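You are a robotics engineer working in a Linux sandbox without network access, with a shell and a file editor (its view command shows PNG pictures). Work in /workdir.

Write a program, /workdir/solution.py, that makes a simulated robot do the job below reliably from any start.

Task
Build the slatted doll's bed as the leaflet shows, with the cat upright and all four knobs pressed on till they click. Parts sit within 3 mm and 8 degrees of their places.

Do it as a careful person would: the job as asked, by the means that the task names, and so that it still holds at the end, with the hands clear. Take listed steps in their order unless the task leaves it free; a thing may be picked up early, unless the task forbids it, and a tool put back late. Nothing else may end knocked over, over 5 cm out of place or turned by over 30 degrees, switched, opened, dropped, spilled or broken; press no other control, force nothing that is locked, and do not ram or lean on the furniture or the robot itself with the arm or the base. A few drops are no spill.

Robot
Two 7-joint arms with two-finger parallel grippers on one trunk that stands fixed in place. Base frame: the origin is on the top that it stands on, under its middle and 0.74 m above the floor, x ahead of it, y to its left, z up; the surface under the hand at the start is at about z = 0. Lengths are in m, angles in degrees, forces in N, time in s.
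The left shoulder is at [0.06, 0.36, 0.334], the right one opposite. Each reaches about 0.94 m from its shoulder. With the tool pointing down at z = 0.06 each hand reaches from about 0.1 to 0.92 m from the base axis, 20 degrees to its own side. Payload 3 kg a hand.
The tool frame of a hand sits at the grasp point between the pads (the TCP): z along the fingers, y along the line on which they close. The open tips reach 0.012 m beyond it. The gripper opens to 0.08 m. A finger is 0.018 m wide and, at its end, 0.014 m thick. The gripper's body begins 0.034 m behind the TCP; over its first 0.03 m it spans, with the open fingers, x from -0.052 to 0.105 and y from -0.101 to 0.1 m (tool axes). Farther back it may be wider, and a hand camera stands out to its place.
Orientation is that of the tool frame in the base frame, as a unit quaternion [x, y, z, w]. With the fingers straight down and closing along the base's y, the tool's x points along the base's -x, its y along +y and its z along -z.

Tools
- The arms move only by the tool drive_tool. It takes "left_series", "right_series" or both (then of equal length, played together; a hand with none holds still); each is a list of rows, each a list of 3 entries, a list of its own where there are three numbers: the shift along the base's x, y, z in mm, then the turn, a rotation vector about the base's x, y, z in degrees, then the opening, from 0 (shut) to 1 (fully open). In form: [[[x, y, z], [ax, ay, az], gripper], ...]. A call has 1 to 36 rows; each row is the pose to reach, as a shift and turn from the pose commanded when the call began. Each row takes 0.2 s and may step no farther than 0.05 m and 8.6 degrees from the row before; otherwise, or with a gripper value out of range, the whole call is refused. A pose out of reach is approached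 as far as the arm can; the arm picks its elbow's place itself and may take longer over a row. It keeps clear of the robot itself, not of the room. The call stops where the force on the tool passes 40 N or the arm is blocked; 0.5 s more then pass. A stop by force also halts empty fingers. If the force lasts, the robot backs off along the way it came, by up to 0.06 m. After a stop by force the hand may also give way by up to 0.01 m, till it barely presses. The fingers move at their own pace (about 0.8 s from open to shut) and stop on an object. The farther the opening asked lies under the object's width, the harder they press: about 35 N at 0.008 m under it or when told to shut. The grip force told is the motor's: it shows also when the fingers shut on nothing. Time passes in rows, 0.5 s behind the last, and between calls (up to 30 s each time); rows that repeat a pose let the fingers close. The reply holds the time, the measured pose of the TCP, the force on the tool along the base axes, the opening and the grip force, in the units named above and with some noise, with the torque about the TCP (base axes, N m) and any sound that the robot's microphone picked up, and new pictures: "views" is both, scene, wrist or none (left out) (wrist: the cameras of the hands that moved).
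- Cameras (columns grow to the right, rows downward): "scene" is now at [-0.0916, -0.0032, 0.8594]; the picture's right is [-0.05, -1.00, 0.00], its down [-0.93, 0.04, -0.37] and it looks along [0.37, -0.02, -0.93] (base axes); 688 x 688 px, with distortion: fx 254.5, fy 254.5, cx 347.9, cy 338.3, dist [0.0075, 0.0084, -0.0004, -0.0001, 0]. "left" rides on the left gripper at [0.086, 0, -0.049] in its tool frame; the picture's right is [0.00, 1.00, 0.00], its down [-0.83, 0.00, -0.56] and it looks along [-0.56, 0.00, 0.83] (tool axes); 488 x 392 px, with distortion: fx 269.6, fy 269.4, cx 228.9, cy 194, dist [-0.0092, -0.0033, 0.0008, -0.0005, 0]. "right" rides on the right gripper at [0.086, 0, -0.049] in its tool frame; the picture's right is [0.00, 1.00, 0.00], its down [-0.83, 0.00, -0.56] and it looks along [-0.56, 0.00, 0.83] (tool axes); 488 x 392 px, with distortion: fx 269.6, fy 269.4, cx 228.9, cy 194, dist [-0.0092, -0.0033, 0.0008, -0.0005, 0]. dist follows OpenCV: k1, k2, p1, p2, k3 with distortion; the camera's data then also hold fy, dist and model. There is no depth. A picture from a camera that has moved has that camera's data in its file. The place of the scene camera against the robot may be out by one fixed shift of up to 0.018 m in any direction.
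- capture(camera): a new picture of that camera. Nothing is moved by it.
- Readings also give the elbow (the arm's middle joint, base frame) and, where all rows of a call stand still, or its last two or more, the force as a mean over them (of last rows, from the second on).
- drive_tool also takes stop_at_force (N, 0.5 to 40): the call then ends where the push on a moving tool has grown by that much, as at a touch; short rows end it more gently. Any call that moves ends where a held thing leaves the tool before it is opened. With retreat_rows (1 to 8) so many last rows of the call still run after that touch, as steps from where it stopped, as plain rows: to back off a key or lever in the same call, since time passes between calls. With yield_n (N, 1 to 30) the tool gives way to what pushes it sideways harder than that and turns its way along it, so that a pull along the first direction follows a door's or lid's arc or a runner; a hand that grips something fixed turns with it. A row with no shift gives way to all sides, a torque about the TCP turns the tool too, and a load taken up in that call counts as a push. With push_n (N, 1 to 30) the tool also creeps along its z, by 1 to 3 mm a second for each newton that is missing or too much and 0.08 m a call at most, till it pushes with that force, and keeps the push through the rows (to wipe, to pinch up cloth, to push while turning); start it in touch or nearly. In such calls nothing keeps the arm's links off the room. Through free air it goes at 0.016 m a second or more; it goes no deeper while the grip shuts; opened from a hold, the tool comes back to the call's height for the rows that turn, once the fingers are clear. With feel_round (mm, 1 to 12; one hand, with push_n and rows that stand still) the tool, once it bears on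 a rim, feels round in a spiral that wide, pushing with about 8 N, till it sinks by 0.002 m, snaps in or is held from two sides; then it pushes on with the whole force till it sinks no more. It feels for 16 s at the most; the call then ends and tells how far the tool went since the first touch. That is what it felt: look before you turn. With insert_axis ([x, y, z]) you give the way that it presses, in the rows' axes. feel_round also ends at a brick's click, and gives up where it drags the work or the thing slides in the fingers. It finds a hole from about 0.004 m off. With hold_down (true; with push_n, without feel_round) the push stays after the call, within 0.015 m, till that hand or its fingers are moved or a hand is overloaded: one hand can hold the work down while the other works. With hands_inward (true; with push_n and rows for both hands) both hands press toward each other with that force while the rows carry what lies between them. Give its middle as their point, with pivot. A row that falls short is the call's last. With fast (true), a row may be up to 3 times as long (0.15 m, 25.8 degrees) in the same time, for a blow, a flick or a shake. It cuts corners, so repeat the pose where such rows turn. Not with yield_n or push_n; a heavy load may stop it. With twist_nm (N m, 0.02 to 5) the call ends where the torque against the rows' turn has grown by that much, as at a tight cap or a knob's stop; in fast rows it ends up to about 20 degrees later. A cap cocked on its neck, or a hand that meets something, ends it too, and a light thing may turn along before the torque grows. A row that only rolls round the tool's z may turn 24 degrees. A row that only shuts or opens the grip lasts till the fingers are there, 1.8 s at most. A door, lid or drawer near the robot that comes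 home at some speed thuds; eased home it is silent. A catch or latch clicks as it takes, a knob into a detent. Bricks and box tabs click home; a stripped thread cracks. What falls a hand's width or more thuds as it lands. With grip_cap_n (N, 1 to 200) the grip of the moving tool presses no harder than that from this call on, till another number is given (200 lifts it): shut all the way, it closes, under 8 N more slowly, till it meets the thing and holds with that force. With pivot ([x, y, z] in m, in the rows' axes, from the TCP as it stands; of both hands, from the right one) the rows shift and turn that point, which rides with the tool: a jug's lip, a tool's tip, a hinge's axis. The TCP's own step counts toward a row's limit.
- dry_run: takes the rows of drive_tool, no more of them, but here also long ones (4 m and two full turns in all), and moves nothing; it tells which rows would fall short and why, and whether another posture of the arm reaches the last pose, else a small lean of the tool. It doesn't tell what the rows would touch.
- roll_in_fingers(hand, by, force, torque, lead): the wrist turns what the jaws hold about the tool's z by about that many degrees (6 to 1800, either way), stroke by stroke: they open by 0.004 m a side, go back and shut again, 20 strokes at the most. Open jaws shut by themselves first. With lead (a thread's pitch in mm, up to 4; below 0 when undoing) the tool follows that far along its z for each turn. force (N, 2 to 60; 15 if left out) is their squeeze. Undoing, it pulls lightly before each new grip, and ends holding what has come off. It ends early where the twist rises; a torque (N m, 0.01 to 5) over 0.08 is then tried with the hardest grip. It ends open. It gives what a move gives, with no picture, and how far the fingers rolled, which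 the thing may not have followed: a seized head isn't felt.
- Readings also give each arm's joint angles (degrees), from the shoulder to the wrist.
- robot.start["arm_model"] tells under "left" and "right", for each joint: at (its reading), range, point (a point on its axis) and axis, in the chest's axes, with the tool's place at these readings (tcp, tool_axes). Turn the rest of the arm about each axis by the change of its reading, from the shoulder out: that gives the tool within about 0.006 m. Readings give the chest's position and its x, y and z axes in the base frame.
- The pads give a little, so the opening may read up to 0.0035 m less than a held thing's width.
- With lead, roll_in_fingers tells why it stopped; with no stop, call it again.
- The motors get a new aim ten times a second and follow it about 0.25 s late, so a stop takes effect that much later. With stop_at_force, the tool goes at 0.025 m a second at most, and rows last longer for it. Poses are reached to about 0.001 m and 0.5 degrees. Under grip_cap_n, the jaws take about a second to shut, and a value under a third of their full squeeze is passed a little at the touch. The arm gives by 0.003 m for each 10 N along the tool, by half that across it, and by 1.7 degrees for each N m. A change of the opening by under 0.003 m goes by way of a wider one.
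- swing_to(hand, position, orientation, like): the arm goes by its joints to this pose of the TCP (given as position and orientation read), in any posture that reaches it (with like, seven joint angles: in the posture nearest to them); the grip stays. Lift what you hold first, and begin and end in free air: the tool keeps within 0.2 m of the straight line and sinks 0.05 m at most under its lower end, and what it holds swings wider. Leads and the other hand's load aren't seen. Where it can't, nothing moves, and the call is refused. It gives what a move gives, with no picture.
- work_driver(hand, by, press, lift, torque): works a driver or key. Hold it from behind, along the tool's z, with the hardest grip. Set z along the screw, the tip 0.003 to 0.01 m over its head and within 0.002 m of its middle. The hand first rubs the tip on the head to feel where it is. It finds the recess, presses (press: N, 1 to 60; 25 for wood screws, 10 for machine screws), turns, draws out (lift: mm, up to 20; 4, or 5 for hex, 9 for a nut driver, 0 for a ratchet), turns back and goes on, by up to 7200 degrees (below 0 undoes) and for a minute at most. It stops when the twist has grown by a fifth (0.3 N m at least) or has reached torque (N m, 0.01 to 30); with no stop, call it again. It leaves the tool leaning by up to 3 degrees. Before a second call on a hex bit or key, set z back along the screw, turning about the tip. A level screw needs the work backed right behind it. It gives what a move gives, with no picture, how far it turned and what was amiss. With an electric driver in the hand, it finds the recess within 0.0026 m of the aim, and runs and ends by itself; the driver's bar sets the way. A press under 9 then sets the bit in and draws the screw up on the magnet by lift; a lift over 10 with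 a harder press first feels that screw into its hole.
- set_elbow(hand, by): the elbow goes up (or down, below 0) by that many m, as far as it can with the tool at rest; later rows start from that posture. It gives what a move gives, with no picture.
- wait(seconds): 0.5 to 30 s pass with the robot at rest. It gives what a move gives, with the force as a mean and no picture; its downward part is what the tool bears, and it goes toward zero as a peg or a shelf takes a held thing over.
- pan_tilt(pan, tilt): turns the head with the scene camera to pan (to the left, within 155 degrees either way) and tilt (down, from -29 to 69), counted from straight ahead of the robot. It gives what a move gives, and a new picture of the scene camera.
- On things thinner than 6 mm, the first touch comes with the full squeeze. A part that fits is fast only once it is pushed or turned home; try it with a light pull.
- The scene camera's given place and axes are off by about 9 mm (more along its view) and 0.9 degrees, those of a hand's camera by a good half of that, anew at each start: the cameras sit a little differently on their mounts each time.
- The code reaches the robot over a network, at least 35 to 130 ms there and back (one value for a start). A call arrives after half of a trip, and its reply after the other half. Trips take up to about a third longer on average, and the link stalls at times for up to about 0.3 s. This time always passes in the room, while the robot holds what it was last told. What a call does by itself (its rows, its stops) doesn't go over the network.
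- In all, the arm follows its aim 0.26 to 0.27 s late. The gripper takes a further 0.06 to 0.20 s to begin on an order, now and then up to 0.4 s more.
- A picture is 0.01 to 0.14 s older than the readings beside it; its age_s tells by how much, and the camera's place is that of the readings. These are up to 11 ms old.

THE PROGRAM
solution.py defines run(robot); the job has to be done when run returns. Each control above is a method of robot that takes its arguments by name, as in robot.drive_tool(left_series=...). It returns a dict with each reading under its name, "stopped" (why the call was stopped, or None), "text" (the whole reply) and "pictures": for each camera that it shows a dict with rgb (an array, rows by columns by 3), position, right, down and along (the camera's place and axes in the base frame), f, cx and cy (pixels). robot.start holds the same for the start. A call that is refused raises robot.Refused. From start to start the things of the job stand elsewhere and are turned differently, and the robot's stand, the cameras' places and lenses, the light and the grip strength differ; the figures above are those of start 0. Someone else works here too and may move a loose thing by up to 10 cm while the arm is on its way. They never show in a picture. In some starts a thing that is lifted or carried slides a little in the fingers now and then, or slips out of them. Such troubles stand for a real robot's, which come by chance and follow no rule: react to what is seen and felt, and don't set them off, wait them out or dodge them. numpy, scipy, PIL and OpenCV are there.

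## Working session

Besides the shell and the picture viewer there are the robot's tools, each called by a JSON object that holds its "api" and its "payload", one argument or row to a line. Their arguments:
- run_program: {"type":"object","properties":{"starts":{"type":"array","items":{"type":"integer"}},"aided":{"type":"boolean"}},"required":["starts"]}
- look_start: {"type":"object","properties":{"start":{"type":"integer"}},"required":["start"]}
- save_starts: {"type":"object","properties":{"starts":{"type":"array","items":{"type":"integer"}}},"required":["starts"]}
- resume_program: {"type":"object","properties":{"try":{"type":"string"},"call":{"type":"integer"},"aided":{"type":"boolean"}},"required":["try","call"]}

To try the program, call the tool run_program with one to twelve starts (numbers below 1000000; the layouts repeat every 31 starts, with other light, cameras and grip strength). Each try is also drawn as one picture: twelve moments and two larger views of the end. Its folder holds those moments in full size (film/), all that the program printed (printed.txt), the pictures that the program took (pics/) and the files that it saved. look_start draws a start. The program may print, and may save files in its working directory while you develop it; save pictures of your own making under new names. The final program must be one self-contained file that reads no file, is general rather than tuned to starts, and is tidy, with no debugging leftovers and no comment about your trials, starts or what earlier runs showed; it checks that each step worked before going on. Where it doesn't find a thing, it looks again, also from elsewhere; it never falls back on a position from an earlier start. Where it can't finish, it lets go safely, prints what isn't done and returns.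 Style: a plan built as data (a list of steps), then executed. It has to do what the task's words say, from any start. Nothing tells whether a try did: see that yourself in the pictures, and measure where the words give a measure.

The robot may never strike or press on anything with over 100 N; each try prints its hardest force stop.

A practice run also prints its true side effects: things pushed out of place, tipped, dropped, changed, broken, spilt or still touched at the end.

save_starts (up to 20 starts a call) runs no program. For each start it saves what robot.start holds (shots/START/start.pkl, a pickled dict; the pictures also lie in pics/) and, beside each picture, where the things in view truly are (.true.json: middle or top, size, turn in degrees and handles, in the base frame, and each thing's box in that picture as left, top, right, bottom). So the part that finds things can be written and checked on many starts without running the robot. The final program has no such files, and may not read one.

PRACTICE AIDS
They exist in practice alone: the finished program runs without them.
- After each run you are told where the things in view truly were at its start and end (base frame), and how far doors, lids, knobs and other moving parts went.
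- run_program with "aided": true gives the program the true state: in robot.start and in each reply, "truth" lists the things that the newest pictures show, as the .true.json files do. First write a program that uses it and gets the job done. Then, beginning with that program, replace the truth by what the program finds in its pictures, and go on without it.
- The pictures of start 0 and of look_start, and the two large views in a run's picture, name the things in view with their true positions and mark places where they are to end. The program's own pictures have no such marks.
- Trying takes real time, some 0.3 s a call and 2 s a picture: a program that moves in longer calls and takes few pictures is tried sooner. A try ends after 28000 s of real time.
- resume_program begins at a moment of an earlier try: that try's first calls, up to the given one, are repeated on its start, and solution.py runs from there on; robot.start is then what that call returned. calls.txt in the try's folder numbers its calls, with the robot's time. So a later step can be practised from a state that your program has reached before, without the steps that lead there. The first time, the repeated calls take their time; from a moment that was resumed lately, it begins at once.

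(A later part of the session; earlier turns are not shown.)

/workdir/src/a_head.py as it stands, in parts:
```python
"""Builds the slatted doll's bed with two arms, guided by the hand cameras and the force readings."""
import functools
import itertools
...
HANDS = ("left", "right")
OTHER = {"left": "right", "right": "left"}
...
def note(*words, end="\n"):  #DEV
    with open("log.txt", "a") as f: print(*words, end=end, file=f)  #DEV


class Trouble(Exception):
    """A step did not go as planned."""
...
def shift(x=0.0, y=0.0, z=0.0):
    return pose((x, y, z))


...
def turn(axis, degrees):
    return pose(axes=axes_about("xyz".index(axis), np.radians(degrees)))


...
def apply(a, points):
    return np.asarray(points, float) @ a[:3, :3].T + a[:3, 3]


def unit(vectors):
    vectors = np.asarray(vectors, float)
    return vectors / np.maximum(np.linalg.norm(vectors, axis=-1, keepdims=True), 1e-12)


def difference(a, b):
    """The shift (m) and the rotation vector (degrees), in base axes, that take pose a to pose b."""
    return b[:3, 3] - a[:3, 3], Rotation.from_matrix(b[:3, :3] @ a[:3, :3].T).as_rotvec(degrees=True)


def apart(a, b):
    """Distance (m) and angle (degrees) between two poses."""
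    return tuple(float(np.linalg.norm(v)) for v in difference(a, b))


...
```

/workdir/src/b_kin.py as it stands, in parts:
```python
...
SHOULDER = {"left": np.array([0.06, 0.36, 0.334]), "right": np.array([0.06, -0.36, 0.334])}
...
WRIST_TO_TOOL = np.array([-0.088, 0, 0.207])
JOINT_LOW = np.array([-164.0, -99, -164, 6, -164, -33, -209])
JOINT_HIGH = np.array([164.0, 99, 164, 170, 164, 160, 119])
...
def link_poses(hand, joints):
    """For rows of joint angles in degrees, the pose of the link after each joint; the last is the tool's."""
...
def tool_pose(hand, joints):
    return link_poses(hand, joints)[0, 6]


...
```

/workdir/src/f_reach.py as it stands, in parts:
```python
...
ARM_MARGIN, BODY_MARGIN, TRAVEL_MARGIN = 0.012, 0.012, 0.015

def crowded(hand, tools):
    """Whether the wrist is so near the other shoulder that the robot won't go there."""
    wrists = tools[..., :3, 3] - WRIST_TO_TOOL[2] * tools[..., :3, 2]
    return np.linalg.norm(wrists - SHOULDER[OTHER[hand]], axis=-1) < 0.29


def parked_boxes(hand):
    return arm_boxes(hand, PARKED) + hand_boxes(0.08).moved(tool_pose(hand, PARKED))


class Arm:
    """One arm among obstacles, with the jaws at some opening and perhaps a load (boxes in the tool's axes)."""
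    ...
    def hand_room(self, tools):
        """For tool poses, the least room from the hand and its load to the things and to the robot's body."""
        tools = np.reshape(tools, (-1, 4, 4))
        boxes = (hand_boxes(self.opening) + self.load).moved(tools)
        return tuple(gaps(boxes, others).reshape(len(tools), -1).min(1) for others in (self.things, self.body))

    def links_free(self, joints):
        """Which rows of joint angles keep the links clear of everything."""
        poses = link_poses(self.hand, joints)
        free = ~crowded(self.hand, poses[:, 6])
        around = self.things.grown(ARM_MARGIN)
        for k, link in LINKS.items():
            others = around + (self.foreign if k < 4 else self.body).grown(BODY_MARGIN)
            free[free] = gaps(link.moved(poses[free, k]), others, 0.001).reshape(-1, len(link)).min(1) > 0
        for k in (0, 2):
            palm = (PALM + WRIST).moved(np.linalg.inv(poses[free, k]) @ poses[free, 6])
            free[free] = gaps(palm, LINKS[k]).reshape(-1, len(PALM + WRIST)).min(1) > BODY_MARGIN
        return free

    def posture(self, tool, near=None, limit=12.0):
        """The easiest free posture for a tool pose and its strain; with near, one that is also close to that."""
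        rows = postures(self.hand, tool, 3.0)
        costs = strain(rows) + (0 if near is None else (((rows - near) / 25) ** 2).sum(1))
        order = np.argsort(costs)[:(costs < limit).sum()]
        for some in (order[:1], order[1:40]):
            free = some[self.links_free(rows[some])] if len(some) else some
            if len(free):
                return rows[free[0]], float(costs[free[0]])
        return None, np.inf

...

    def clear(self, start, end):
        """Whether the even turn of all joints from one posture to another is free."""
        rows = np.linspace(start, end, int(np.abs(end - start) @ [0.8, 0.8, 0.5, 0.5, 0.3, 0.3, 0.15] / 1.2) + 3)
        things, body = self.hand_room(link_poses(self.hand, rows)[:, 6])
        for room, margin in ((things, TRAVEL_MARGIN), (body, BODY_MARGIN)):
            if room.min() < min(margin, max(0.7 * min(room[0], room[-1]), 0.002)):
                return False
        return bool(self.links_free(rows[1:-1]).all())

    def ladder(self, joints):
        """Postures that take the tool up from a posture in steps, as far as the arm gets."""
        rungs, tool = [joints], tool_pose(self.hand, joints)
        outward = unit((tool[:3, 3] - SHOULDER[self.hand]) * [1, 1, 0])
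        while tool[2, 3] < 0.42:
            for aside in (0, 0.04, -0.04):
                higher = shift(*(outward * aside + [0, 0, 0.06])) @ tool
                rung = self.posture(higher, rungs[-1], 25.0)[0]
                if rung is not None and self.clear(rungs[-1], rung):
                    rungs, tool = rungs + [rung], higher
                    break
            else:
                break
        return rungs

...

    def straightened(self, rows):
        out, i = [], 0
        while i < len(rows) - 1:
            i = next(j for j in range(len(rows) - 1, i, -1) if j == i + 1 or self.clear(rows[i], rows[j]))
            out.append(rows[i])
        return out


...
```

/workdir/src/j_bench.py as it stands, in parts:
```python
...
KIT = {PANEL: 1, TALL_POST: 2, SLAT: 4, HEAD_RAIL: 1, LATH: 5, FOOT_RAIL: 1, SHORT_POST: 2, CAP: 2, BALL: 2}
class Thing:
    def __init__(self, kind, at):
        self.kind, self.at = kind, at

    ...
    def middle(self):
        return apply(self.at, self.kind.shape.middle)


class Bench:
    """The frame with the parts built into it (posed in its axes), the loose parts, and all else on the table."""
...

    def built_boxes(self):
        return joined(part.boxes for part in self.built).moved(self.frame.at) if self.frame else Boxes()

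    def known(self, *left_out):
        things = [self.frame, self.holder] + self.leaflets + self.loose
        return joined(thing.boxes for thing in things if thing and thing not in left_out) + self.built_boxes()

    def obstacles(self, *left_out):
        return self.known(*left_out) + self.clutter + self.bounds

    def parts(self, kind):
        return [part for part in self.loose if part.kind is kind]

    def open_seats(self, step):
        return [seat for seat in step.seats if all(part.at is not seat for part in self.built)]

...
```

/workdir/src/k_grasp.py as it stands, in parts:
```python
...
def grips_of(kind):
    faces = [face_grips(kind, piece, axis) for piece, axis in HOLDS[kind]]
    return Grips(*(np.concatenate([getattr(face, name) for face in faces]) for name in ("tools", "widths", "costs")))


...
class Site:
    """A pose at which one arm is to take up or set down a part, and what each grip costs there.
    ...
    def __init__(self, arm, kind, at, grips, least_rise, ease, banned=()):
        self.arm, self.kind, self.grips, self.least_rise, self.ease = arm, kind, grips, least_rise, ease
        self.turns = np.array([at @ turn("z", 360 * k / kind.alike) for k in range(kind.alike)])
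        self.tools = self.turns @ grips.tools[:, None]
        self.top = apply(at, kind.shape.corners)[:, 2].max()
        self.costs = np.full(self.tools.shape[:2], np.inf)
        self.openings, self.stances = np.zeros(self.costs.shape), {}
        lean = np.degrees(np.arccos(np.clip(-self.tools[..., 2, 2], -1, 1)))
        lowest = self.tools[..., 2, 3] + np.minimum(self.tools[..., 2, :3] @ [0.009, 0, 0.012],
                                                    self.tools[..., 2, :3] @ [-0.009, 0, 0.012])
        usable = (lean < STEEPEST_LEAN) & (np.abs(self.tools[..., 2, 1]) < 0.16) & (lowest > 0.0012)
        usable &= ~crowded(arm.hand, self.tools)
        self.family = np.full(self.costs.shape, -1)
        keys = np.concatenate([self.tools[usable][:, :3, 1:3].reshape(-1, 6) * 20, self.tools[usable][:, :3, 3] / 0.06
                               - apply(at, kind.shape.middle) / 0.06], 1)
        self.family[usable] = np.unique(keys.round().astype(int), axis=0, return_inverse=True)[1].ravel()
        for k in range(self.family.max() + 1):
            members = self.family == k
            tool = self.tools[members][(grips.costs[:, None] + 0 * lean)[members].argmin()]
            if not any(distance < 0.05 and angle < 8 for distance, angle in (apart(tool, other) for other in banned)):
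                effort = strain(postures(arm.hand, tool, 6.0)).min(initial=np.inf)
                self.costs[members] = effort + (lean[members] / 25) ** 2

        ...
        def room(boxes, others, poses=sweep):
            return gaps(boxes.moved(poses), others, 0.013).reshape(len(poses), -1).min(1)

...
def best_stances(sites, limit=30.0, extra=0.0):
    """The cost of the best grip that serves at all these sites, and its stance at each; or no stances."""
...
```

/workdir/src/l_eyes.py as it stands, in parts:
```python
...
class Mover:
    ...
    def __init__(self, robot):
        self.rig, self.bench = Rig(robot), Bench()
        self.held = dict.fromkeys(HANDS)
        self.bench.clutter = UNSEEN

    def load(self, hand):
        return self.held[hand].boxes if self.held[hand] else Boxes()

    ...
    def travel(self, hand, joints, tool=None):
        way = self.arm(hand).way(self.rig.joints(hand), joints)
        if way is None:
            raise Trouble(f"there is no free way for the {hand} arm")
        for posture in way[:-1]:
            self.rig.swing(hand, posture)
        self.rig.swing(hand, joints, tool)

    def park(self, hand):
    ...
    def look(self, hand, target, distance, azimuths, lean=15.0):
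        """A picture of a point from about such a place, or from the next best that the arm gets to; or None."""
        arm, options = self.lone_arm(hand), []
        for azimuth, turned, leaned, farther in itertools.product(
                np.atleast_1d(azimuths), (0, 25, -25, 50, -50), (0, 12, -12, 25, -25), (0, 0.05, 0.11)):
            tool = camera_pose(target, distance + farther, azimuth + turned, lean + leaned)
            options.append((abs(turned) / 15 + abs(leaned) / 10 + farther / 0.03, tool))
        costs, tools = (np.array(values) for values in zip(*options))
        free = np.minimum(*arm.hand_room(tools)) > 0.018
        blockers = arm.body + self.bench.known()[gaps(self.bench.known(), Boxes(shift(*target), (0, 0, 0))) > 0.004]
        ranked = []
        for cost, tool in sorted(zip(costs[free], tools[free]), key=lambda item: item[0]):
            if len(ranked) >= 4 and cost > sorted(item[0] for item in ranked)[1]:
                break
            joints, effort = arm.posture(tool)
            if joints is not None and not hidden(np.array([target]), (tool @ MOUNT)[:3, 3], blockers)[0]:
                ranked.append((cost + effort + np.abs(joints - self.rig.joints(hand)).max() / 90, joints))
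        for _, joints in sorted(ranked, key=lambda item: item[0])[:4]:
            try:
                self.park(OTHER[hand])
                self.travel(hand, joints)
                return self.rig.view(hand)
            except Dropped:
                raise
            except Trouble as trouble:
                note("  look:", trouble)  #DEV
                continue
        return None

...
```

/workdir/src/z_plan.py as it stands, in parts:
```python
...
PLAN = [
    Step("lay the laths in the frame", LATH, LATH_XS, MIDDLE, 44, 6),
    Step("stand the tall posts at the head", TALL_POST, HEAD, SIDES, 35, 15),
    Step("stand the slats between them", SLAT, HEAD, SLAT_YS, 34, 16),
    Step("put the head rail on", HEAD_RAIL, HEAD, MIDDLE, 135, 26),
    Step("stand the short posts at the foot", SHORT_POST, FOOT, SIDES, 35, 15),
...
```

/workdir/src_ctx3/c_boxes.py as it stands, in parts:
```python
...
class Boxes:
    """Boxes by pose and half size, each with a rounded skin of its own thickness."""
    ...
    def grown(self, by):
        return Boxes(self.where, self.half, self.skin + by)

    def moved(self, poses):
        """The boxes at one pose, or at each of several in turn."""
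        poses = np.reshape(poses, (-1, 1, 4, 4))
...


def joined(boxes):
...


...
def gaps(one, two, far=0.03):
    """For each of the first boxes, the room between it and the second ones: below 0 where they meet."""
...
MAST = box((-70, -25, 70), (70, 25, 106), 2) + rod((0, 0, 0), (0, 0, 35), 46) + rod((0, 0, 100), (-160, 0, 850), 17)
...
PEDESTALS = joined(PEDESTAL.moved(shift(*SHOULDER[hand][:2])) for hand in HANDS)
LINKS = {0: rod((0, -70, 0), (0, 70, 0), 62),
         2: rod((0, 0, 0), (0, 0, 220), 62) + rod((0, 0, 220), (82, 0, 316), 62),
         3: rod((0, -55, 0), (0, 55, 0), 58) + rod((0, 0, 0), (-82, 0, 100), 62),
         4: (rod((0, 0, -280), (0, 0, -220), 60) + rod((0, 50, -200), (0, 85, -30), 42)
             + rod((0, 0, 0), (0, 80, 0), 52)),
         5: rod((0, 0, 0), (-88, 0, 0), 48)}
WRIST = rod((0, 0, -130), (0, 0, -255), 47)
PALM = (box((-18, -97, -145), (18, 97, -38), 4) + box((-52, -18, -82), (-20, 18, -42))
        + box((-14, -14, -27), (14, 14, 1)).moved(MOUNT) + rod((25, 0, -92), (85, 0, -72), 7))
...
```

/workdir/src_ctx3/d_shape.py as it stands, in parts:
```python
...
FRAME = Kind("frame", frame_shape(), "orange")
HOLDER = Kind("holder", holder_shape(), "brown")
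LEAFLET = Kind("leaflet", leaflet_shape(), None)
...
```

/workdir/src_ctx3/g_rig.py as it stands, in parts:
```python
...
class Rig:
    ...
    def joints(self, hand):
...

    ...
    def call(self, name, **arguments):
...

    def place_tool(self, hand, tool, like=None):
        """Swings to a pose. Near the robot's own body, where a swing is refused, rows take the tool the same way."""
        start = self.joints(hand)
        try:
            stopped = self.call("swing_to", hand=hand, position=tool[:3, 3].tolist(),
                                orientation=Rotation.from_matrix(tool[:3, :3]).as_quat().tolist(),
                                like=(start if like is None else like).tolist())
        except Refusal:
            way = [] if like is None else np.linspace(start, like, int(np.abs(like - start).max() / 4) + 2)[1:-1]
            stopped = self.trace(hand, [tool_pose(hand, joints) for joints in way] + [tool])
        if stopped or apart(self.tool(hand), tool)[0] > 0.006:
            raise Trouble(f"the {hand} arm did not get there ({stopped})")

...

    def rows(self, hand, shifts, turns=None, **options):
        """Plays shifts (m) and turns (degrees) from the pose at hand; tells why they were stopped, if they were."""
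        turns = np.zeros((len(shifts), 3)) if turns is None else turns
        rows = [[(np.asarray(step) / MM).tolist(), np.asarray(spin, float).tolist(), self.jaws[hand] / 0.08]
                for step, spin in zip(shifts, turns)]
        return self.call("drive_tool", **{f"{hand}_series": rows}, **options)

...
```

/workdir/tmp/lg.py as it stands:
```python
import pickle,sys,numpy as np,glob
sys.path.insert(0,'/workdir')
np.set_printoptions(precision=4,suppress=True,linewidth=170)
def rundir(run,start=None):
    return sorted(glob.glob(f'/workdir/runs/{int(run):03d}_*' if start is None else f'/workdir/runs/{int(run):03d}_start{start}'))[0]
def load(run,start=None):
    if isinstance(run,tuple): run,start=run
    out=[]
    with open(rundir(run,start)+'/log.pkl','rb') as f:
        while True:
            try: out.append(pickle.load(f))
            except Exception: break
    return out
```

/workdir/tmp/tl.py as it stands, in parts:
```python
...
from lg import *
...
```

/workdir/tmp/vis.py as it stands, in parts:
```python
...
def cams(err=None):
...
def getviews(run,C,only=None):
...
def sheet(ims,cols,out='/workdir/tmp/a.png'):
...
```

View /workdir/runs/021_start23/film.png

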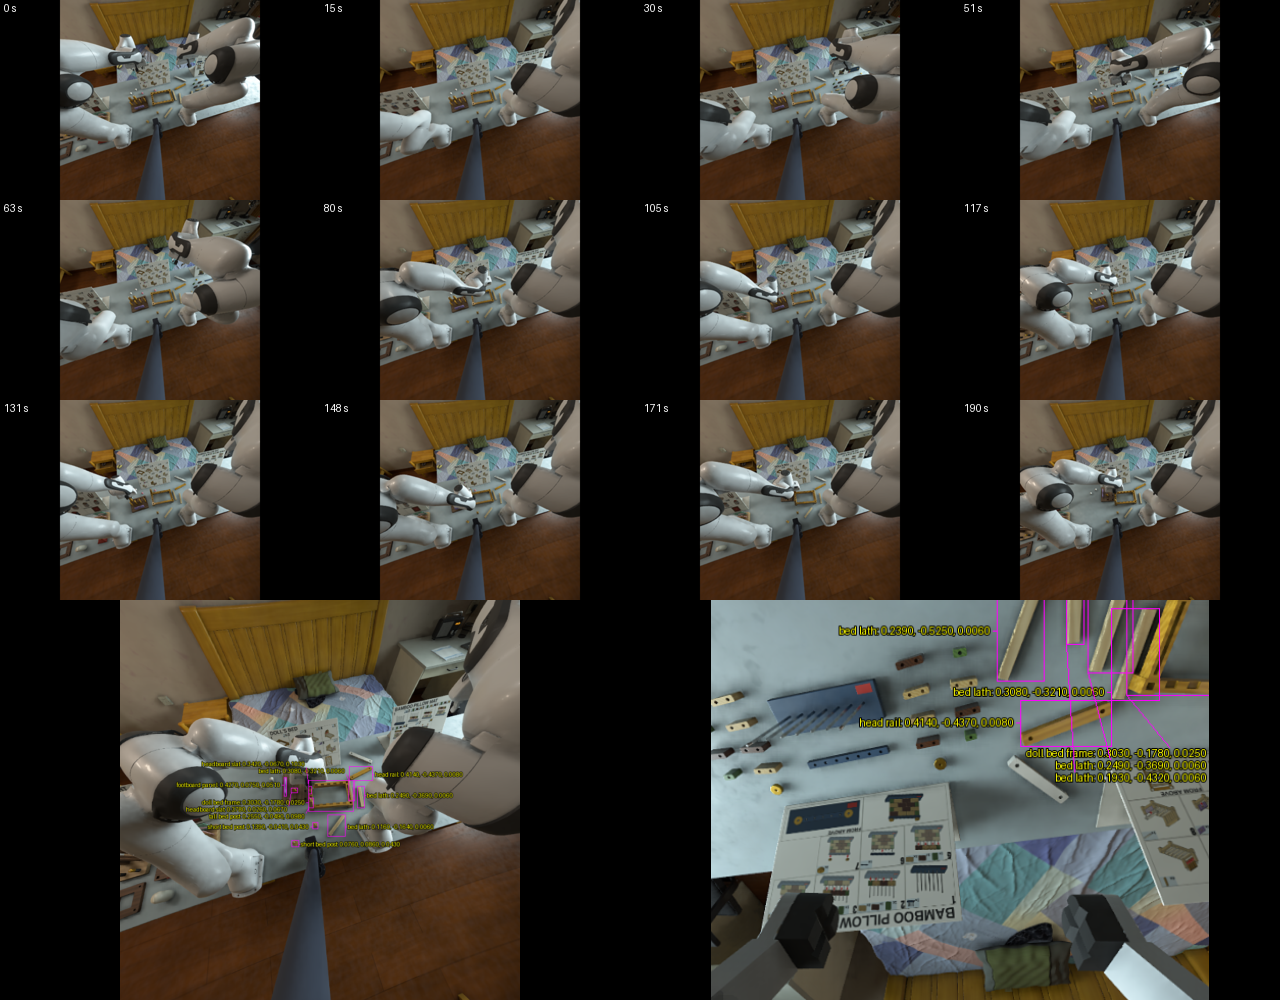

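```bash
cd /workdir/tmp; python tl.py 21 23 84 97 | cut -c1-220;  python tl.py 21 19 92 108 | cut -c1-220; python - <<'EOF'
from vis import *
ims=[]
for run,calls in (((21,23),None),((21,19),None)):
    V=getviews(run,cams())
    k=next(i for i,v in enumerate(V) if v.r[v.name+'_grip_width']<0.01)
    print([v.call for v in V[k-1:k+3]])
    ims+=[np.ascontiguousarray(v.rgb[::-1,::-1,::-1]) for v in V[k-1:k+3]]
sheet(ims,4)
EOF
```

```text
84 84 capture left
85 85 drive l 153.4 [ 0.2536 -0.0201  0.1951] [ 42 -11  23 157  31  23 -57] w 0.0243 F [0.3, 0.8, 0.6]  
86 86 swing l 155.1 [0.3225 0.0839 0.1765] [ 46 -11   1 157  -4  37 -38] w 0.0243 F [-0.3, -0.8, -0.1]  
87 87 capture left
88 88 swing l 158.2 [0.323  0.0674 0.1435] [ 43  -4   5 158   1  27  49] w 0.0243 F [-0.2, 0.4, -0.6]  
89 89 capture left
90 90 swing l 159.3 [0.3233 0.0685 0.1439] [ 43  -5   6 158   1  27  55] w 0.0243 F [-0.3, -0.8, 0.1]  
91 91 drive l 162.6 [0.3228 0.0676 0.0871] [ 42   6   5 157  -2  16  57] w 0.0243 F [-0.7, 0.0, -0.7]  
92 92 drive l 163.8 [0.3228 0.0674 0.0872] [ 42   6   5 157  -2  16  57] w 0.0077 F [0.3, 0.1, 0.1]  
93 93 capture left
94 94 drive l 165.8 [0.3218 0.0658 0.1439] [ 42  -4   6 158   2  27  55] w 0.0075 F [-0.6, -0.4, -4.0]  
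95 95 swing l 171.0 [ 0.3395 -0.0261  0.1717] [  44    3   10  142   -1   35 -129] w 0.0075 F [0.5, -0.3, -0.8]  
96 96 capture left
92 91 drive r 168.2 [0.2431 0.1868 0.1308] [ 66  19   5 131  11  16 -29] w 0.0212 F [0.3, 0.1, 0.5] stopped in row 21 (right hand) 
93 92 drive r 169.2 [0.2431 0.1868 0.1307] [ 66  19   5 131  11  16 -29] w 0.0383 F [-0.1, 0.1, 0.9]  
94 93 drive r 171.2 [0.2431 0.1875 0.1952] [ 66  11   5 131   9  24 -27] w 0.0383 F [0.1, -0.2, 0.3]  
95 94 capture right
96 95 drive r 173.6 [0.2432 0.1875 0.1951] [ 66  11   5 131   9  24 -27] w 0.024 F [-0.1, -0.7, 0.3]  
97 96 swing r 175.1 [0.2955 0.2134 0.2304] [ 60  16   7 114   6  44 -51] w 0.024 F [0.6, -0.8, 0.2]  
98 97 swing r 176.1 [0.2947 0.2136 0.1713] [ 67  22   0 116   9  37 -54] w 0.024 F [0.1, -0.3, -0.8]  
99 98 capture right
100 99 swing r 178.6 [0.2791 0.2505 0.2041] [  70   28   -4   98   18   61 -122] w 0.024 F [0.2, -0.4, -0.7]  
101 100 swing r 179.6 [0.2796 0.2506 0.1443] [  72   33   -6   99   22   55 -125] w 0.024 F [-0.3, -0.5, -0.5]  
102 101 capture right
103 102 swing r 180.7 [0.2795 0.2511 0.1441] [  73   33   -7  100   23   54 -121] w 0.024 F [0.4, 0.2, -0.4]  
104 103 drive r 183.5 [0.281  0.251  0.0956] [  72   38   -5  100   24   49 -122] w 0.024 F [0.4, -0.5, 0.5]  
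105 104 drive r 184.7 [0.281  0.251  0.0955] [  72   38   -5  100   24   49 -122] w 0.0075 F [0.1, -0.7, 0.4]  
106 105 capture right
107 106 drive r 186.6 [0.2792 0.2501 0.1442] [  71   33   -5  100   22   53 -120] w 0.0075 F [0.6, -0.3, 0.3]  
[89, 93, 96, 98]
[102, 106, 109, 123]
```

View /workdir/tmp/a.png

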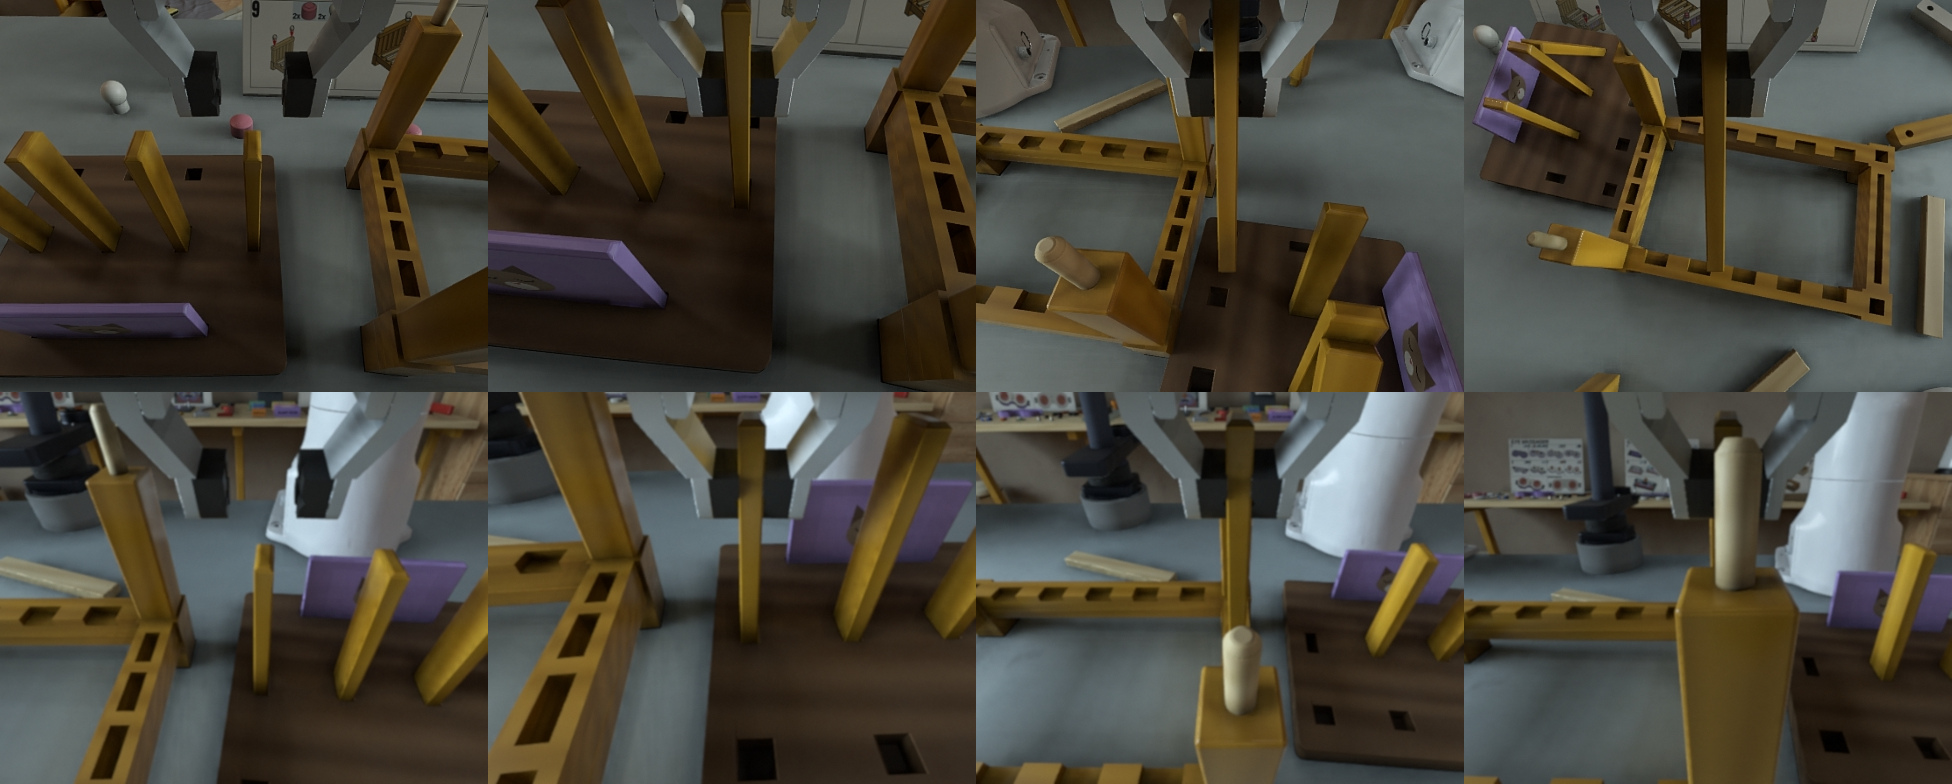

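```bash
cd /workdir
python - <<'EOF'
s=open('/workdir/src/f_reach.py').read()
a=s.index('def crowded'); b=s.index('def parked_boxes')
s=s[:a]+'''def elbow_room(hand, tools):
    """How much nearer to the other shoulder the wrist could be, before the robot refuses to go there."""
    wrists = tools[..., :3, 3] - WRIST_TO_TOOL[2] * tools[..., :3, 2]
    return np.linalg.norm(wrists - SHOULDER[OTHER[hand]], axis=-1) - 0.29


'''+s[b:]
a=s.index('    def links_free'); b=s.index('    def posture')
s=s[:a]+'''    def links_room(self, joints):
        """For rows of joint angles, the least room that the links have beyond their margins."""
        poses = link_poses(self.hand, joints)
        rooms, around, palm = [elbow_room(self.hand, poses[:, 6])], self.things.grown(ARM_MARGIN), PALM + WRIST
        for k, link in LINKS.items():
            others = around + (self.foreign if k < 4 else self.body).grown(BODY_MARGIN)
            rooms.append(gaps(link.moved(poses[:, k]), others, 0.001).reshape(-1, len(link)).min(1))
        for k in (0, 2):
            own = palm.moved(np.linalg.inv(poses[:, k]) @ poses[:, 6])
            rooms.append(gaps(own, LINKS[k].grown(BODY_MARGIN), 0.001).reshape(-1, len(palm)).min(1))
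        return np.min(rooms, 0)

'''+s[b:]
s=s.replace('''        for some in (order[:1], order[1:40]):
            free = some[self.links_free(rows[some])] if len(some) else some''','''        for some in (order[:1], order[1:40:3]):
            free = some[self.links_room(rows[some]) > 0] if len(some) else some''')
a=s.index('    def clear'); b=s.index('    def ladder')
s=s[:a]+'''    def clear(self, start, end):
        """Whether the even turn of all joints from one posture to another is free. Where an end has less room than
        the margins ask for, the room has to grow on the way from there."""
        rows = np.linspace(start, end, int(np.abs(end - start) @ [0.8, 0.8, 0.5, 0.5, 0.3, 0.3, 0.15] / 1.2) + 3)
        tools = link_poses(self.hand, rows)[:, 6]
        gone = np.append(0, np.linalg.norm(np.diff(tools[:, :3, 3], axis=0), axis=1).cumsum())

        def enough(room):
            return (room >= np.minimum(0, np.minimum(room[0] + gone / 10, room[-1] + (gone[-1] - gone) / 10) - 0.002)).all()

        things, body = self.hand_room(tools)
        return enough(things - TRAVEL_MARGIN) and enough(body - BODY_MARGIN) and enough(self.links_room(rows))

'''+s[b:]
a=s.index('    def ladder'); b=s.index('    def straightened')
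s=s[:a]+'''    def is_free(self, joints):
        things, body = self.hand_room(tool_pose(self.hand, joints))
        return min(things[0] - TRAVEL_MARGIN, body[0] - BODY_MARGIN, self.links_room(joints)[0]) > 0

    def ladder(self, joints):
        """Postures that take the tool up from a posture in steps, as far as the arm gets."""
        rungs, tool = [joints], tool_pose(self.hand, joints)
        outward = unit((tool[:3, 3] - SHOULDER[self.hand]) * [1, 1, 0])
        while tool[2, 3] < 0.42 and len(rungs) < 9:
            for aside, up in ((0, 0.06), (0.04, 0.06), (-0.04, 0.06), (0.05, 0.02), (-0.05, 0.02)):
                higher = shift(*(outward * aside + [0, 0, up])) @ tool
                rung = self.posture(higher, rungs[-1], 45.0)[0]
                if rung is not None and self.clear(rungs[-1], rung):
                    rungs, tool = rungs + [rung], higher
                    break
            else:
                break
        return rungs

    def way(self, start, end, random, roundabout=False):
        """Postures to swing through, from the one after start to end; None if no free way is found."""
        if not roundabout and self.clear(start, end):
            return [end]
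        up, down = self.ladder(start), self.ladder(end)
        pairs = sorted(itertools.product(range(len(up)), range(len(down))), key=lambda p: sum(p) + max(p))
        for i, j in pairs[1:] * (not roundabout):
            if self.clear(up[i], down[j]):
                return self.straightened(up[:i + 1] + down[j::-1])
        for attempt in range(150):
            i, j = random.integers(len(up)), random.integers(len(down))
            via = up[i] + random.uniform() * (down[j] - up[i])
            via += random.uniform(0, 0.7) * (np.array([via[0], -15, 0, 105, 0, 70, via[6]]) - via)
            via = np.clip(via + random.normal(size=7) * (8 + attempt / 6), JOINT_LOW + 10, JOINT_HIGH - 10)
            if self.is_free(via) and self.clear(up[i], via) and self.clear(via, down[j]):
                return self.straightened(up[:i + 1] + [via]) + self.straightened([via] + down[j::-1])
        return None

'''+s[b:]
open('/workdir/src/f_reach.py','w').write(s)

def sub(path, old, new, count=1):
    s=open(path).read()
    assert old in s, (path, old)
    open(path,'w').write(s.replace(old,new,count))
sub('/workdir/src/k_grasp.py','usable &= ~crowded(arm.hand, self.tools)','usable &= elbow_room(arm.hand, self.tools) > 0')

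s=open('/workdir/src/g_rig.py').read()
a=s.index('    def place_tool'); b=s.index('    def rows')
s=s[:a]+'''    def swing_to(self, hand, tool, like):
        stopped = self.call("swing_to", hand=hand, position=tool[:3, 3].tolist(),
                            orientation=Rotation.from_matrix(tool[:3, :3]).as_quat().tolist(), like=like.tolist())
        if stopped or apart(self.tool(hand), tool)[0] > 0.006:
            raise Trouble(f"the {hand} arm did not get there ({stopped})")

    def swing(self, hand, joints, tool=None, splits=2):
        """Turns all joints evenly, in pieces short enough for the tool to go nearly straight."""
        start = self.joints(hand)
        points = link_poses(hand, np.linspace(start, joints, 9))[:, 6, :3, 3]
        bow = np.linalg.norm(points - np.linspace(points[0], points[-1], 9), axis=1).max()
        if bow < 0.12 and points[:, 2].min() > min(points[0, 2], points[-1, 2]) - 0.03:
            try:
                return self.swing_to(hand, tool_pose(hand, joints) if tool is None else tool, joints)
            except Refusal:
                if not splits:
                    raise
                splits -= 1
        self.swing(hand, (start + joints) / 2, None, splits)
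        self.swing(hand, joints, tool, splits)

    def place_tool(self, hand, tool):
        """Goes to a pose close by: by a swing, which ends more exactly, or else by rows."""
        try:
            self.swing_to(hand, tool, self.joints(hand))
        except Refusal:
            step, spin = difference(self.tool(hand), tool)
            count = int(max(np.linalg.norm(step) / 0.01, np.linalg.norm(spin) / 4)) + 1
            shares = np.minimum(np.arange(1, count + 2) / count, 1)
            self.rows(hand, np.outer(shares, step), np.outer(shares, spin))

'''+s[b:]
open('/workdir/src/g_rig.py','w').write(s)

sub('/workdir/src/l_eyes.py','''        way = self.arm(hand).way(self.rig.joints(hand), joints)
        if way is None:
            raise Trouble(f"there is no free way for the {hand} arm")
        for posture in way[:-1]:
            self.rig.swing(hand, posture)
        self.rig.swing(hand, joints, tool)
''','''        """Swings to a posture on a free way; where the robot refuses one way, on another."""
        for attempt in range(4):
            way = self.arm(hand).way(self.rig.joints(hand), joints, self.random, attempt > 0)
            if way is None:
                break
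            try:
                for posture in way[:-1]:
                    self.rig.swing(hand, posture)
                return self.rig.swing(hand, joints, tool)
            except Refusal:
                note(" refused", end="")  #DEV
                continue
        raise Trouble(f"there is no free way for the {hand} arm")
''')
sub('/workdir/src/l_eyes.py','self.held = dict.fromkeys(HANDS)','self.held, self.random = dict.fromkeys(HANDS), np.random.default_rng(0)')
sub('/workdir/src/l_eyes.py','joints, effort = arm.posture(tool)','joints, effort = arm.posture(tool, limit=7.0)')
EOF
cat > src/m_route.py <<'EOF'


# ---------------------------------------------------------------- which part goes where next, and by which hand

HOVER = 0.014
AT_REST, IN_SEAT = 0.004, 0.0015
COST_LIMIT = 36.0


class Move:
    """A part's way in one hand: from a stance at it to a stance at a seat, or at a resting place on the table."""

    def __init__(self, cost, part, source, target, seat=None):
        self.cost, self.part, self.source, self.target, self.seat = cost, part, source, target, seat


class Router:
    """Plans moves on a bench, each for one arm while the other is parked."""

    def __init__(self, bench, banned):
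        self.bench, self.banned = bench, banned

    def after(self, steps, kept=()):
        """The router for the bench as it will be once these steps are done, but for some parts kept loose."""
        bench, kinds = copy.copy(self.bench), [step.kind for step in steps]
        bench.built = bench.built + [Thing(step.kind, seat) for step in steps for seat in self.bench.open_seats(step)]
        bench.loose = [part for part in bench.loose if part.kind not in kinds or part in kept]
        return Router(bench, self.banned)

    def site(self, hand, kind, at, grips, rise, ease, *left_out):
        arm = Arm(hand, self.bench.obstacles(*left_out), parked_boxes(OTHER[hand]))
        return Site(arm, kind, at, grips or grips_of(kind), rise, ease, self.banned[hand])

    def at_rest(self, hand, part, grips=None):
        return self.site(hand, part.kind, part.at, grips, 0.04, AT_REST, part)

    def at_seat(self, hand, step, seat, grips=None):
        there = [part for part in self.bench.built if part.at is seat]
        return self.site(hand, step.kind, self.bench.frame.at @ seat, grips, step.depth + HOVER, IN_SEAT, *there)

    def straight(self, step, parts, seats):
        """For each part and seat, the cheapest move of one hand from the one to the other, where there is any."""
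        moves = {}
        for hand in HANDS:
            targets = [self.at_seat(hand, step, seat) for seat in seats]
            for i, part in enumerate(parts):
                source = self.at_rest(hand, part)
                for j, target in enumerate(targets):
                    cost, stances = best_stances([source, target], moves[i, j].cost + 2 if (i, j) in moves else COST_LIMIT)
                    if stances:
                        moves[i, j, hand] = Move(cost, part, *stances, seats[j])
                        moves[i, j] = min(moves[i, j, hand], moves.get((i, j), moves[i, j, hand]), key=lambda move: move.cost)
        return moves
EOF
python - <<'EOF'
def sub(path, old, new, count=1):
    s=open(path).read()
    assert old in s, (path, old)
    open(path,'w').write(s.replace(old,new,count))
sub('/workdir/src/a_head.py','import functools','import copy\nimport functools')
sub('/workdir/src/j_bench.py','''    def built_boxes(self):
        return joined(part.boxes for part in self.built).moved(self.frame.at) if self.frame else Boxes()

    def known(self, *left_out):
        things = [self.frame, self.holder] + self.leaflets + self.loose
        return joined(thing.boxes for thing in things if thing and thing not in left_out) + self.built_boxes()
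''','''    def known(self, *left_out):
        def boxes(things):
            return joined(thing.boxes for thing in things if thing and thing not in left_out)

        standing = boxes([self.frame, self.holder] + self.leaflets + self.loose)
        return standing + boxes(self.built).moved(self.frame.at) if self.frame else standing
''')
EOF
cat > tmp/g1.py <<'EOF'
import sys,glob,pickle,time
exec(''.join(open(f).read() for f in sorted(glob.glob('/workdir/src/[a-z]_*.py'))))
np.set_printoptions(precision=1,suppress=True,linewidth=170)
K={k.name:k for k in KIT}
def bench(s):
    d=pickle.load(open(f'/workdir/tmp/stock/{s}.pkl','rb')); B=Bench(); B.frame=Thing(FRAME,d['frame']); B.holder=Thing(HOLDER,d['holder'])
    B.leaflets=[Thing(LEAFLET,a) for a in d['leaflets']]; B.loose=[Thing(K[n],a) for n,a in d['loose']]; B.clutter=Boxes(*d['clutter']); return B
def lean(st): return round(np.degrees(np.arccos(np.clip(-(st.at@st.grip)[2,2],-1,1))))
def router(s): return Router(bench(s),{h:[] for h in HANDS})
EOF
cat > tmp/g2.py <<'EOF'
from g1 import *
import cProfile,pstats
R=router(0); [grips_of(k) for k in KIT]; print({k.name:len(grips_of(k).costs) for k in KIT})
def f():
  for k in (0,2,7):
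    t=time.time(); st=PLAN[k]; m=R.after(PLAN[:k]).straight(st,R.bench.parts(st.kind),st.seats); print(st.name,len(m),time.time()-t)
cProfile.run('f()','/tmp/p'); pstats.Stats('/tmp/p').sort_stats('cumtime').print_stats(14)
EOF
cd tmp && python g2.py | cut -c1-150
```

```text
{'panel': 3650, 'tall post': 2055, 'slat': 4708, 'head rail': 6442, 'lath': 5940, 'foot rail': 6442, 'short post': 2530, 'flat knob': 3304, 'ball knob
lay the laths in the frame 47 2.3004233837127686
stand the slats between them 45 2.9901881217956543
press the ball knobs on at the head 12 4.300145626068115
Tue Dec 22 17:49:47 2026    /tmp/p

         2290031 function calls (2275343 primitive calls) in 9.589 seconds

   Ordered by: cumulative time
   List reduced from 200 to 14 due to restriction <14>

   ncalls  tottime  percall  cumtime  percall filename:lineno(function)
        1    0.000    0.000    9.591    9.591 {built-in method builtins.exec}
        1    0.000    0.000    9.591    9.591 <string>:1(<module>)
        1    0.003    0.003    9.591    9.591 /workdir/tmp/g2.py:4(f)
        3    0.003    0.001    9.588    3.196 <string>:1590(straight)
       90    0.041    0.000    7.261    0.081 <string>:1416(best_stances)
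     4168    2.256    0.001    5.602    0.001 <string>:220(gaps)
      513    0.119    0.000    5.571    0.011 <string>:1381(check_room)
     1984    0.020    0.000    5.206    0.003 <string>:1388(room)
       44    0.001    0.000    2.323    0.053 <string>:1579(site)
       44    0.785    0.018    2.242    0.051 <string>:1355(__init__)
    41533    2.093    0.000    2.093    0.000 {method 'reduce' of 'numpy.ufunc' objects}
       22    0.000    0.000    1.163    0.053 <string>:1586(at_seat)
       22    0.000    0.000    1.161    0.053 <string>:1583(at_rest)
```

```bash
cd /workdir && python - <<'EOF'
s=open('/workdir/src/m_route.py').read()
a=s.index('class Router')
s=s[:a]+'''def cost_of(move):
    return move.cost if move else COST_LIMIT + 20


class Router:
    """Plans moves on the bench as it is at one moment, each for one arm while the other is parked."""

    def __init__(self, bench, banned):
        self.bench, self.banned, self.sites = bench, banned, {}

    def after(self, steps, *kept):
        """The router for the bench as it will be once these steps are done, but for some parts kept loose."""
        bench, kinds = copy.copy(self.bench), [step.kind for step in steps]
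        bench.built = bench.built + [Thing(step.kind, seat) for step in steps for seat in self.bench.open_seats(step)]
        bench.loose = [part for part in bench.loose if part.kind not in kinds or part in kept]
        return Router(bench, self.banned)

    def site(self, key, hand, kind, at, rise, ease, left_out, grips):
        if (key, hand, grips) not in self.sites:
            arm = Arm(hand, self.bench.obstacles(*left_out), parked_boxes(OTHER[hand]))
            self.sites[key, hand, grips] = Site(arm, kind, at, grips or grips_of(kind), rise, ease, self.banned[hand])
        return self.sites[key, hand, grips]

    def at_rest(self, hand, part, *left_out, grips=None):
        return self.site(part, hand, part.kind, part.at, 0.04, AT_REST, (part,) + left_out, grips)

    def at_seat(self, hand, step, seat, grips=None):
        there = [part for part in self.bench.built if part.at is seat]
        return self.site(id(seat), hand, step.kind, self.bench.frame.at @ seat, step.depth + HOVER, IN_SEAT, there, grips)

    def can_take(self, part):
        return any(best_stances([self.at_rest(hand, part)], COST_LIMIT / 2)[1] for hand in HANDS)

    def straight(self, step, part, seats, *left_out):
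        """The cheapest move that takes a part straight to one of these seats, or None."""
        best = None
        for hand, seat in itertools.product(HANDS, seats):
            cost, stances = best_stances([self.at_rest(hand, part, *left_out), self.at_seat(hand, step, seat)],
                                         min(COST_LIMIT, cost_of(best)))
            best = Move(cost, part, *stances, seat) if stances else best
        return best

    def resting_places(self, part, most=10):
        """Poses on the table that have much room round them and lie well for both arms, the best first."""
        kind, found = part.kind, []
        grid = np.array([shift(x, y) for x in np.arange(0.14, 0.58, 0.025) for y in np.arange(-0.6, 0.75, 0.025)])
        around = self.bench.obstacles(part) + MAST + PEDESTALS
        tall = around[around.where[:, 2, 3] + around.half[:, 2] > 0.035].grown(0.025)
        for (number, rest), yaw in itertools.product(enumerate(kind.rests), range(0, 360, 45)):
            if yaw < 360 / kind.alike or abs(rest[2, 2]) < 0.9:
                poses = grid @ turn("z", yaw) @ shift(*-apply(rest, kind.shape.middle)[:2]) @ rest
                room = gaps(kind.shape.boxes.moved(poses), around + tall, 0.05).reshape(len(poses), -1).min(1)
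                costs = np.linalg.norm(grid[:, :2, 3] - [0.36, 0], axis=1) - 10 * room + 0.25 * number
                found += list(zip(costs[room > 0.015], poses[room > 0.015]))
        kept = []
        for _, at in sorted(found, key=lambda item: item[0]):
            if all(distance > 0.1 or angle > 30 for distance, angle in (apart(at, other) for other in kept)):
                kept.append(at)
                if len(kept) == most * len(kind.rests):
                    break
        return [Thing(kind, at) for at in kept]

    def relay(self, step, part, later):
        """The cheapest move of a part to a resting place from which, by that later router, it gets to a seat."""
        hands = [hand for hand in HANDS if best_stances([self.at_rest(hand, part)], COST_LIMIT)[1]]
        moves = []
        for place in self.resting_places(part) if hands else ():
            for hand in hands:
                cost, stances = best_stances([self.at_rest(hand, part), self.at_rest(hand, place, part)], COST_LIMIT)
                onward = stances and later.straight(step, place, self.bench.open_seats(step), part)
                moves += [Move(cost + onward.cost, part, *stances)] if onward else []
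            if len(moves) >= 4:
                break
        return min(moves, key=cost_of, default=None)

    def rescue(self, steps):
        """A move that takes a part for a later one of these steps away from where the bed would shut it in."""
        for number, step in enumerate(steps):
            for part in self.bench.parts(step.kind) if number else ():
                if gaps(part.boxes, self.bench.frame.boxes, 0.2).min() < 0.13 and not part.is_free:
                    later = self.after(steps[:number])
                    part.is_free = later.can_take(part)
                    move = None if part.is_free else self.relay(step, part, later)
                    if move:
                        return move
        return None

    def next_move(self, step):
        """The next move for a step. Parts and seats that would be harder to get at later on come first."""
        parts, seats, full = self.bench.parts(step.kind), self.bench.open_seats(step), self.after([step])
        moves = [move for move in (self.straight(step, part, seats) for part in parts) if move]
        if len(seats) > 1 and moves:
            part = min(moves, key=lambda move: 1.2 * move.cost - cost_of(full.straight(step, move.part, seats))).part
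            moves = [move for move in (self.straight(step, part, [seat]) for seat in seats) if move]
            moves = [min(moves, key=lambda move: move.cost - 0.8 * min(
                [COST_LIMIT] + [best_stances([full.at_seat(hand, step, move.seat)])[0] for hand in HANDS]))]
        if not moves or moves[0].cost > COST_LIMIT / 2:
            for part in [move.part for move in moves] or parts:
                move = self.relay(step, part, self)
                moves += [Move(move.cost + 5, part, move.source, move.target)] if move else []
        return min(moves, key=cost_of, default=None)
'''
open('/workdir/src/m_route.py','w').write(s)
def sub(path, old, new, count=1):
    s=open(path).read()
    assert old in s, (path, old)
    open(path,'w').write(s.replace(old,new,count))
sub('/workdir/src/j_bench.py','self.kind, self.at = kind, at','self.kind, self.at, self.is_free = kind, at, False')
EOF
cat > tmp/g3.py <<'EOF'
from g1 import *
def flip(st): return '!' if max(abs(q[4]) for q in st.column)>105 else ''
for s in map(int,sys.argv[1:]):
    B=bench(s); ban={h:[] for h in HANDS}; t=time.time(); line=''
    for k,step in enumerate(PLAN):
        line+=' |'; n=0
        while B.open_seats(step):
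            R=Router(B,ban); m=R.rescue(PLAN[k:]); tag='S:'+m.part.kind.name[:4] if m else ''
            m=m or R.next_move(step); n+=1
            if m is None or n>12:
                ps=B.parts(step.kind); seats=B.open_seats(step)
                line+=' X(%s pick%d seat%d)'%(ps and ps[0].middle[:2].round(2).tolist(),any(R.can_take(p) for p in ps),any(best_stances([R.at_seat(h,step,x)])[1] is not None for h in HANDS for x in seats))
                if ps: B.loose.remove(ps[0])
                B.built.append(Thing(step.kind,seats[0])); continue
            B.loose.remove(m.part)
            if m.seat is None: B.loose.append(Thing(m.part.kind,m.target.at)); tag=tag or 'R:'
            else: B.built.append(Thing(step.kind,m.seat))
            l=(lean(m.source),lean(m.target))
            line+=' %s%s%.0f'%(tag,m.source.hand[0],m.cost)+('/%d,%d'%l if max(l)>31 else '')+flip(m.source)+flip(m.target)
    print(s,line,'t',round(time.time()-t),flush=True)
EOF
cd tmp && (python g3.py 0 1 2 3 4 5 6 7 8 9 10 11 12 13 > g3a.txt 2>&1 & python g3.py 14 16 17 18 19 20 22 23 24 25 26 28 29 > g3b.txt 2>&1; wait); cat g3a.txt g3b.txt
```

```text
Still running in the background as job /tmp/bash_jobs.1000/e469549aa631 (pid 5031).
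```

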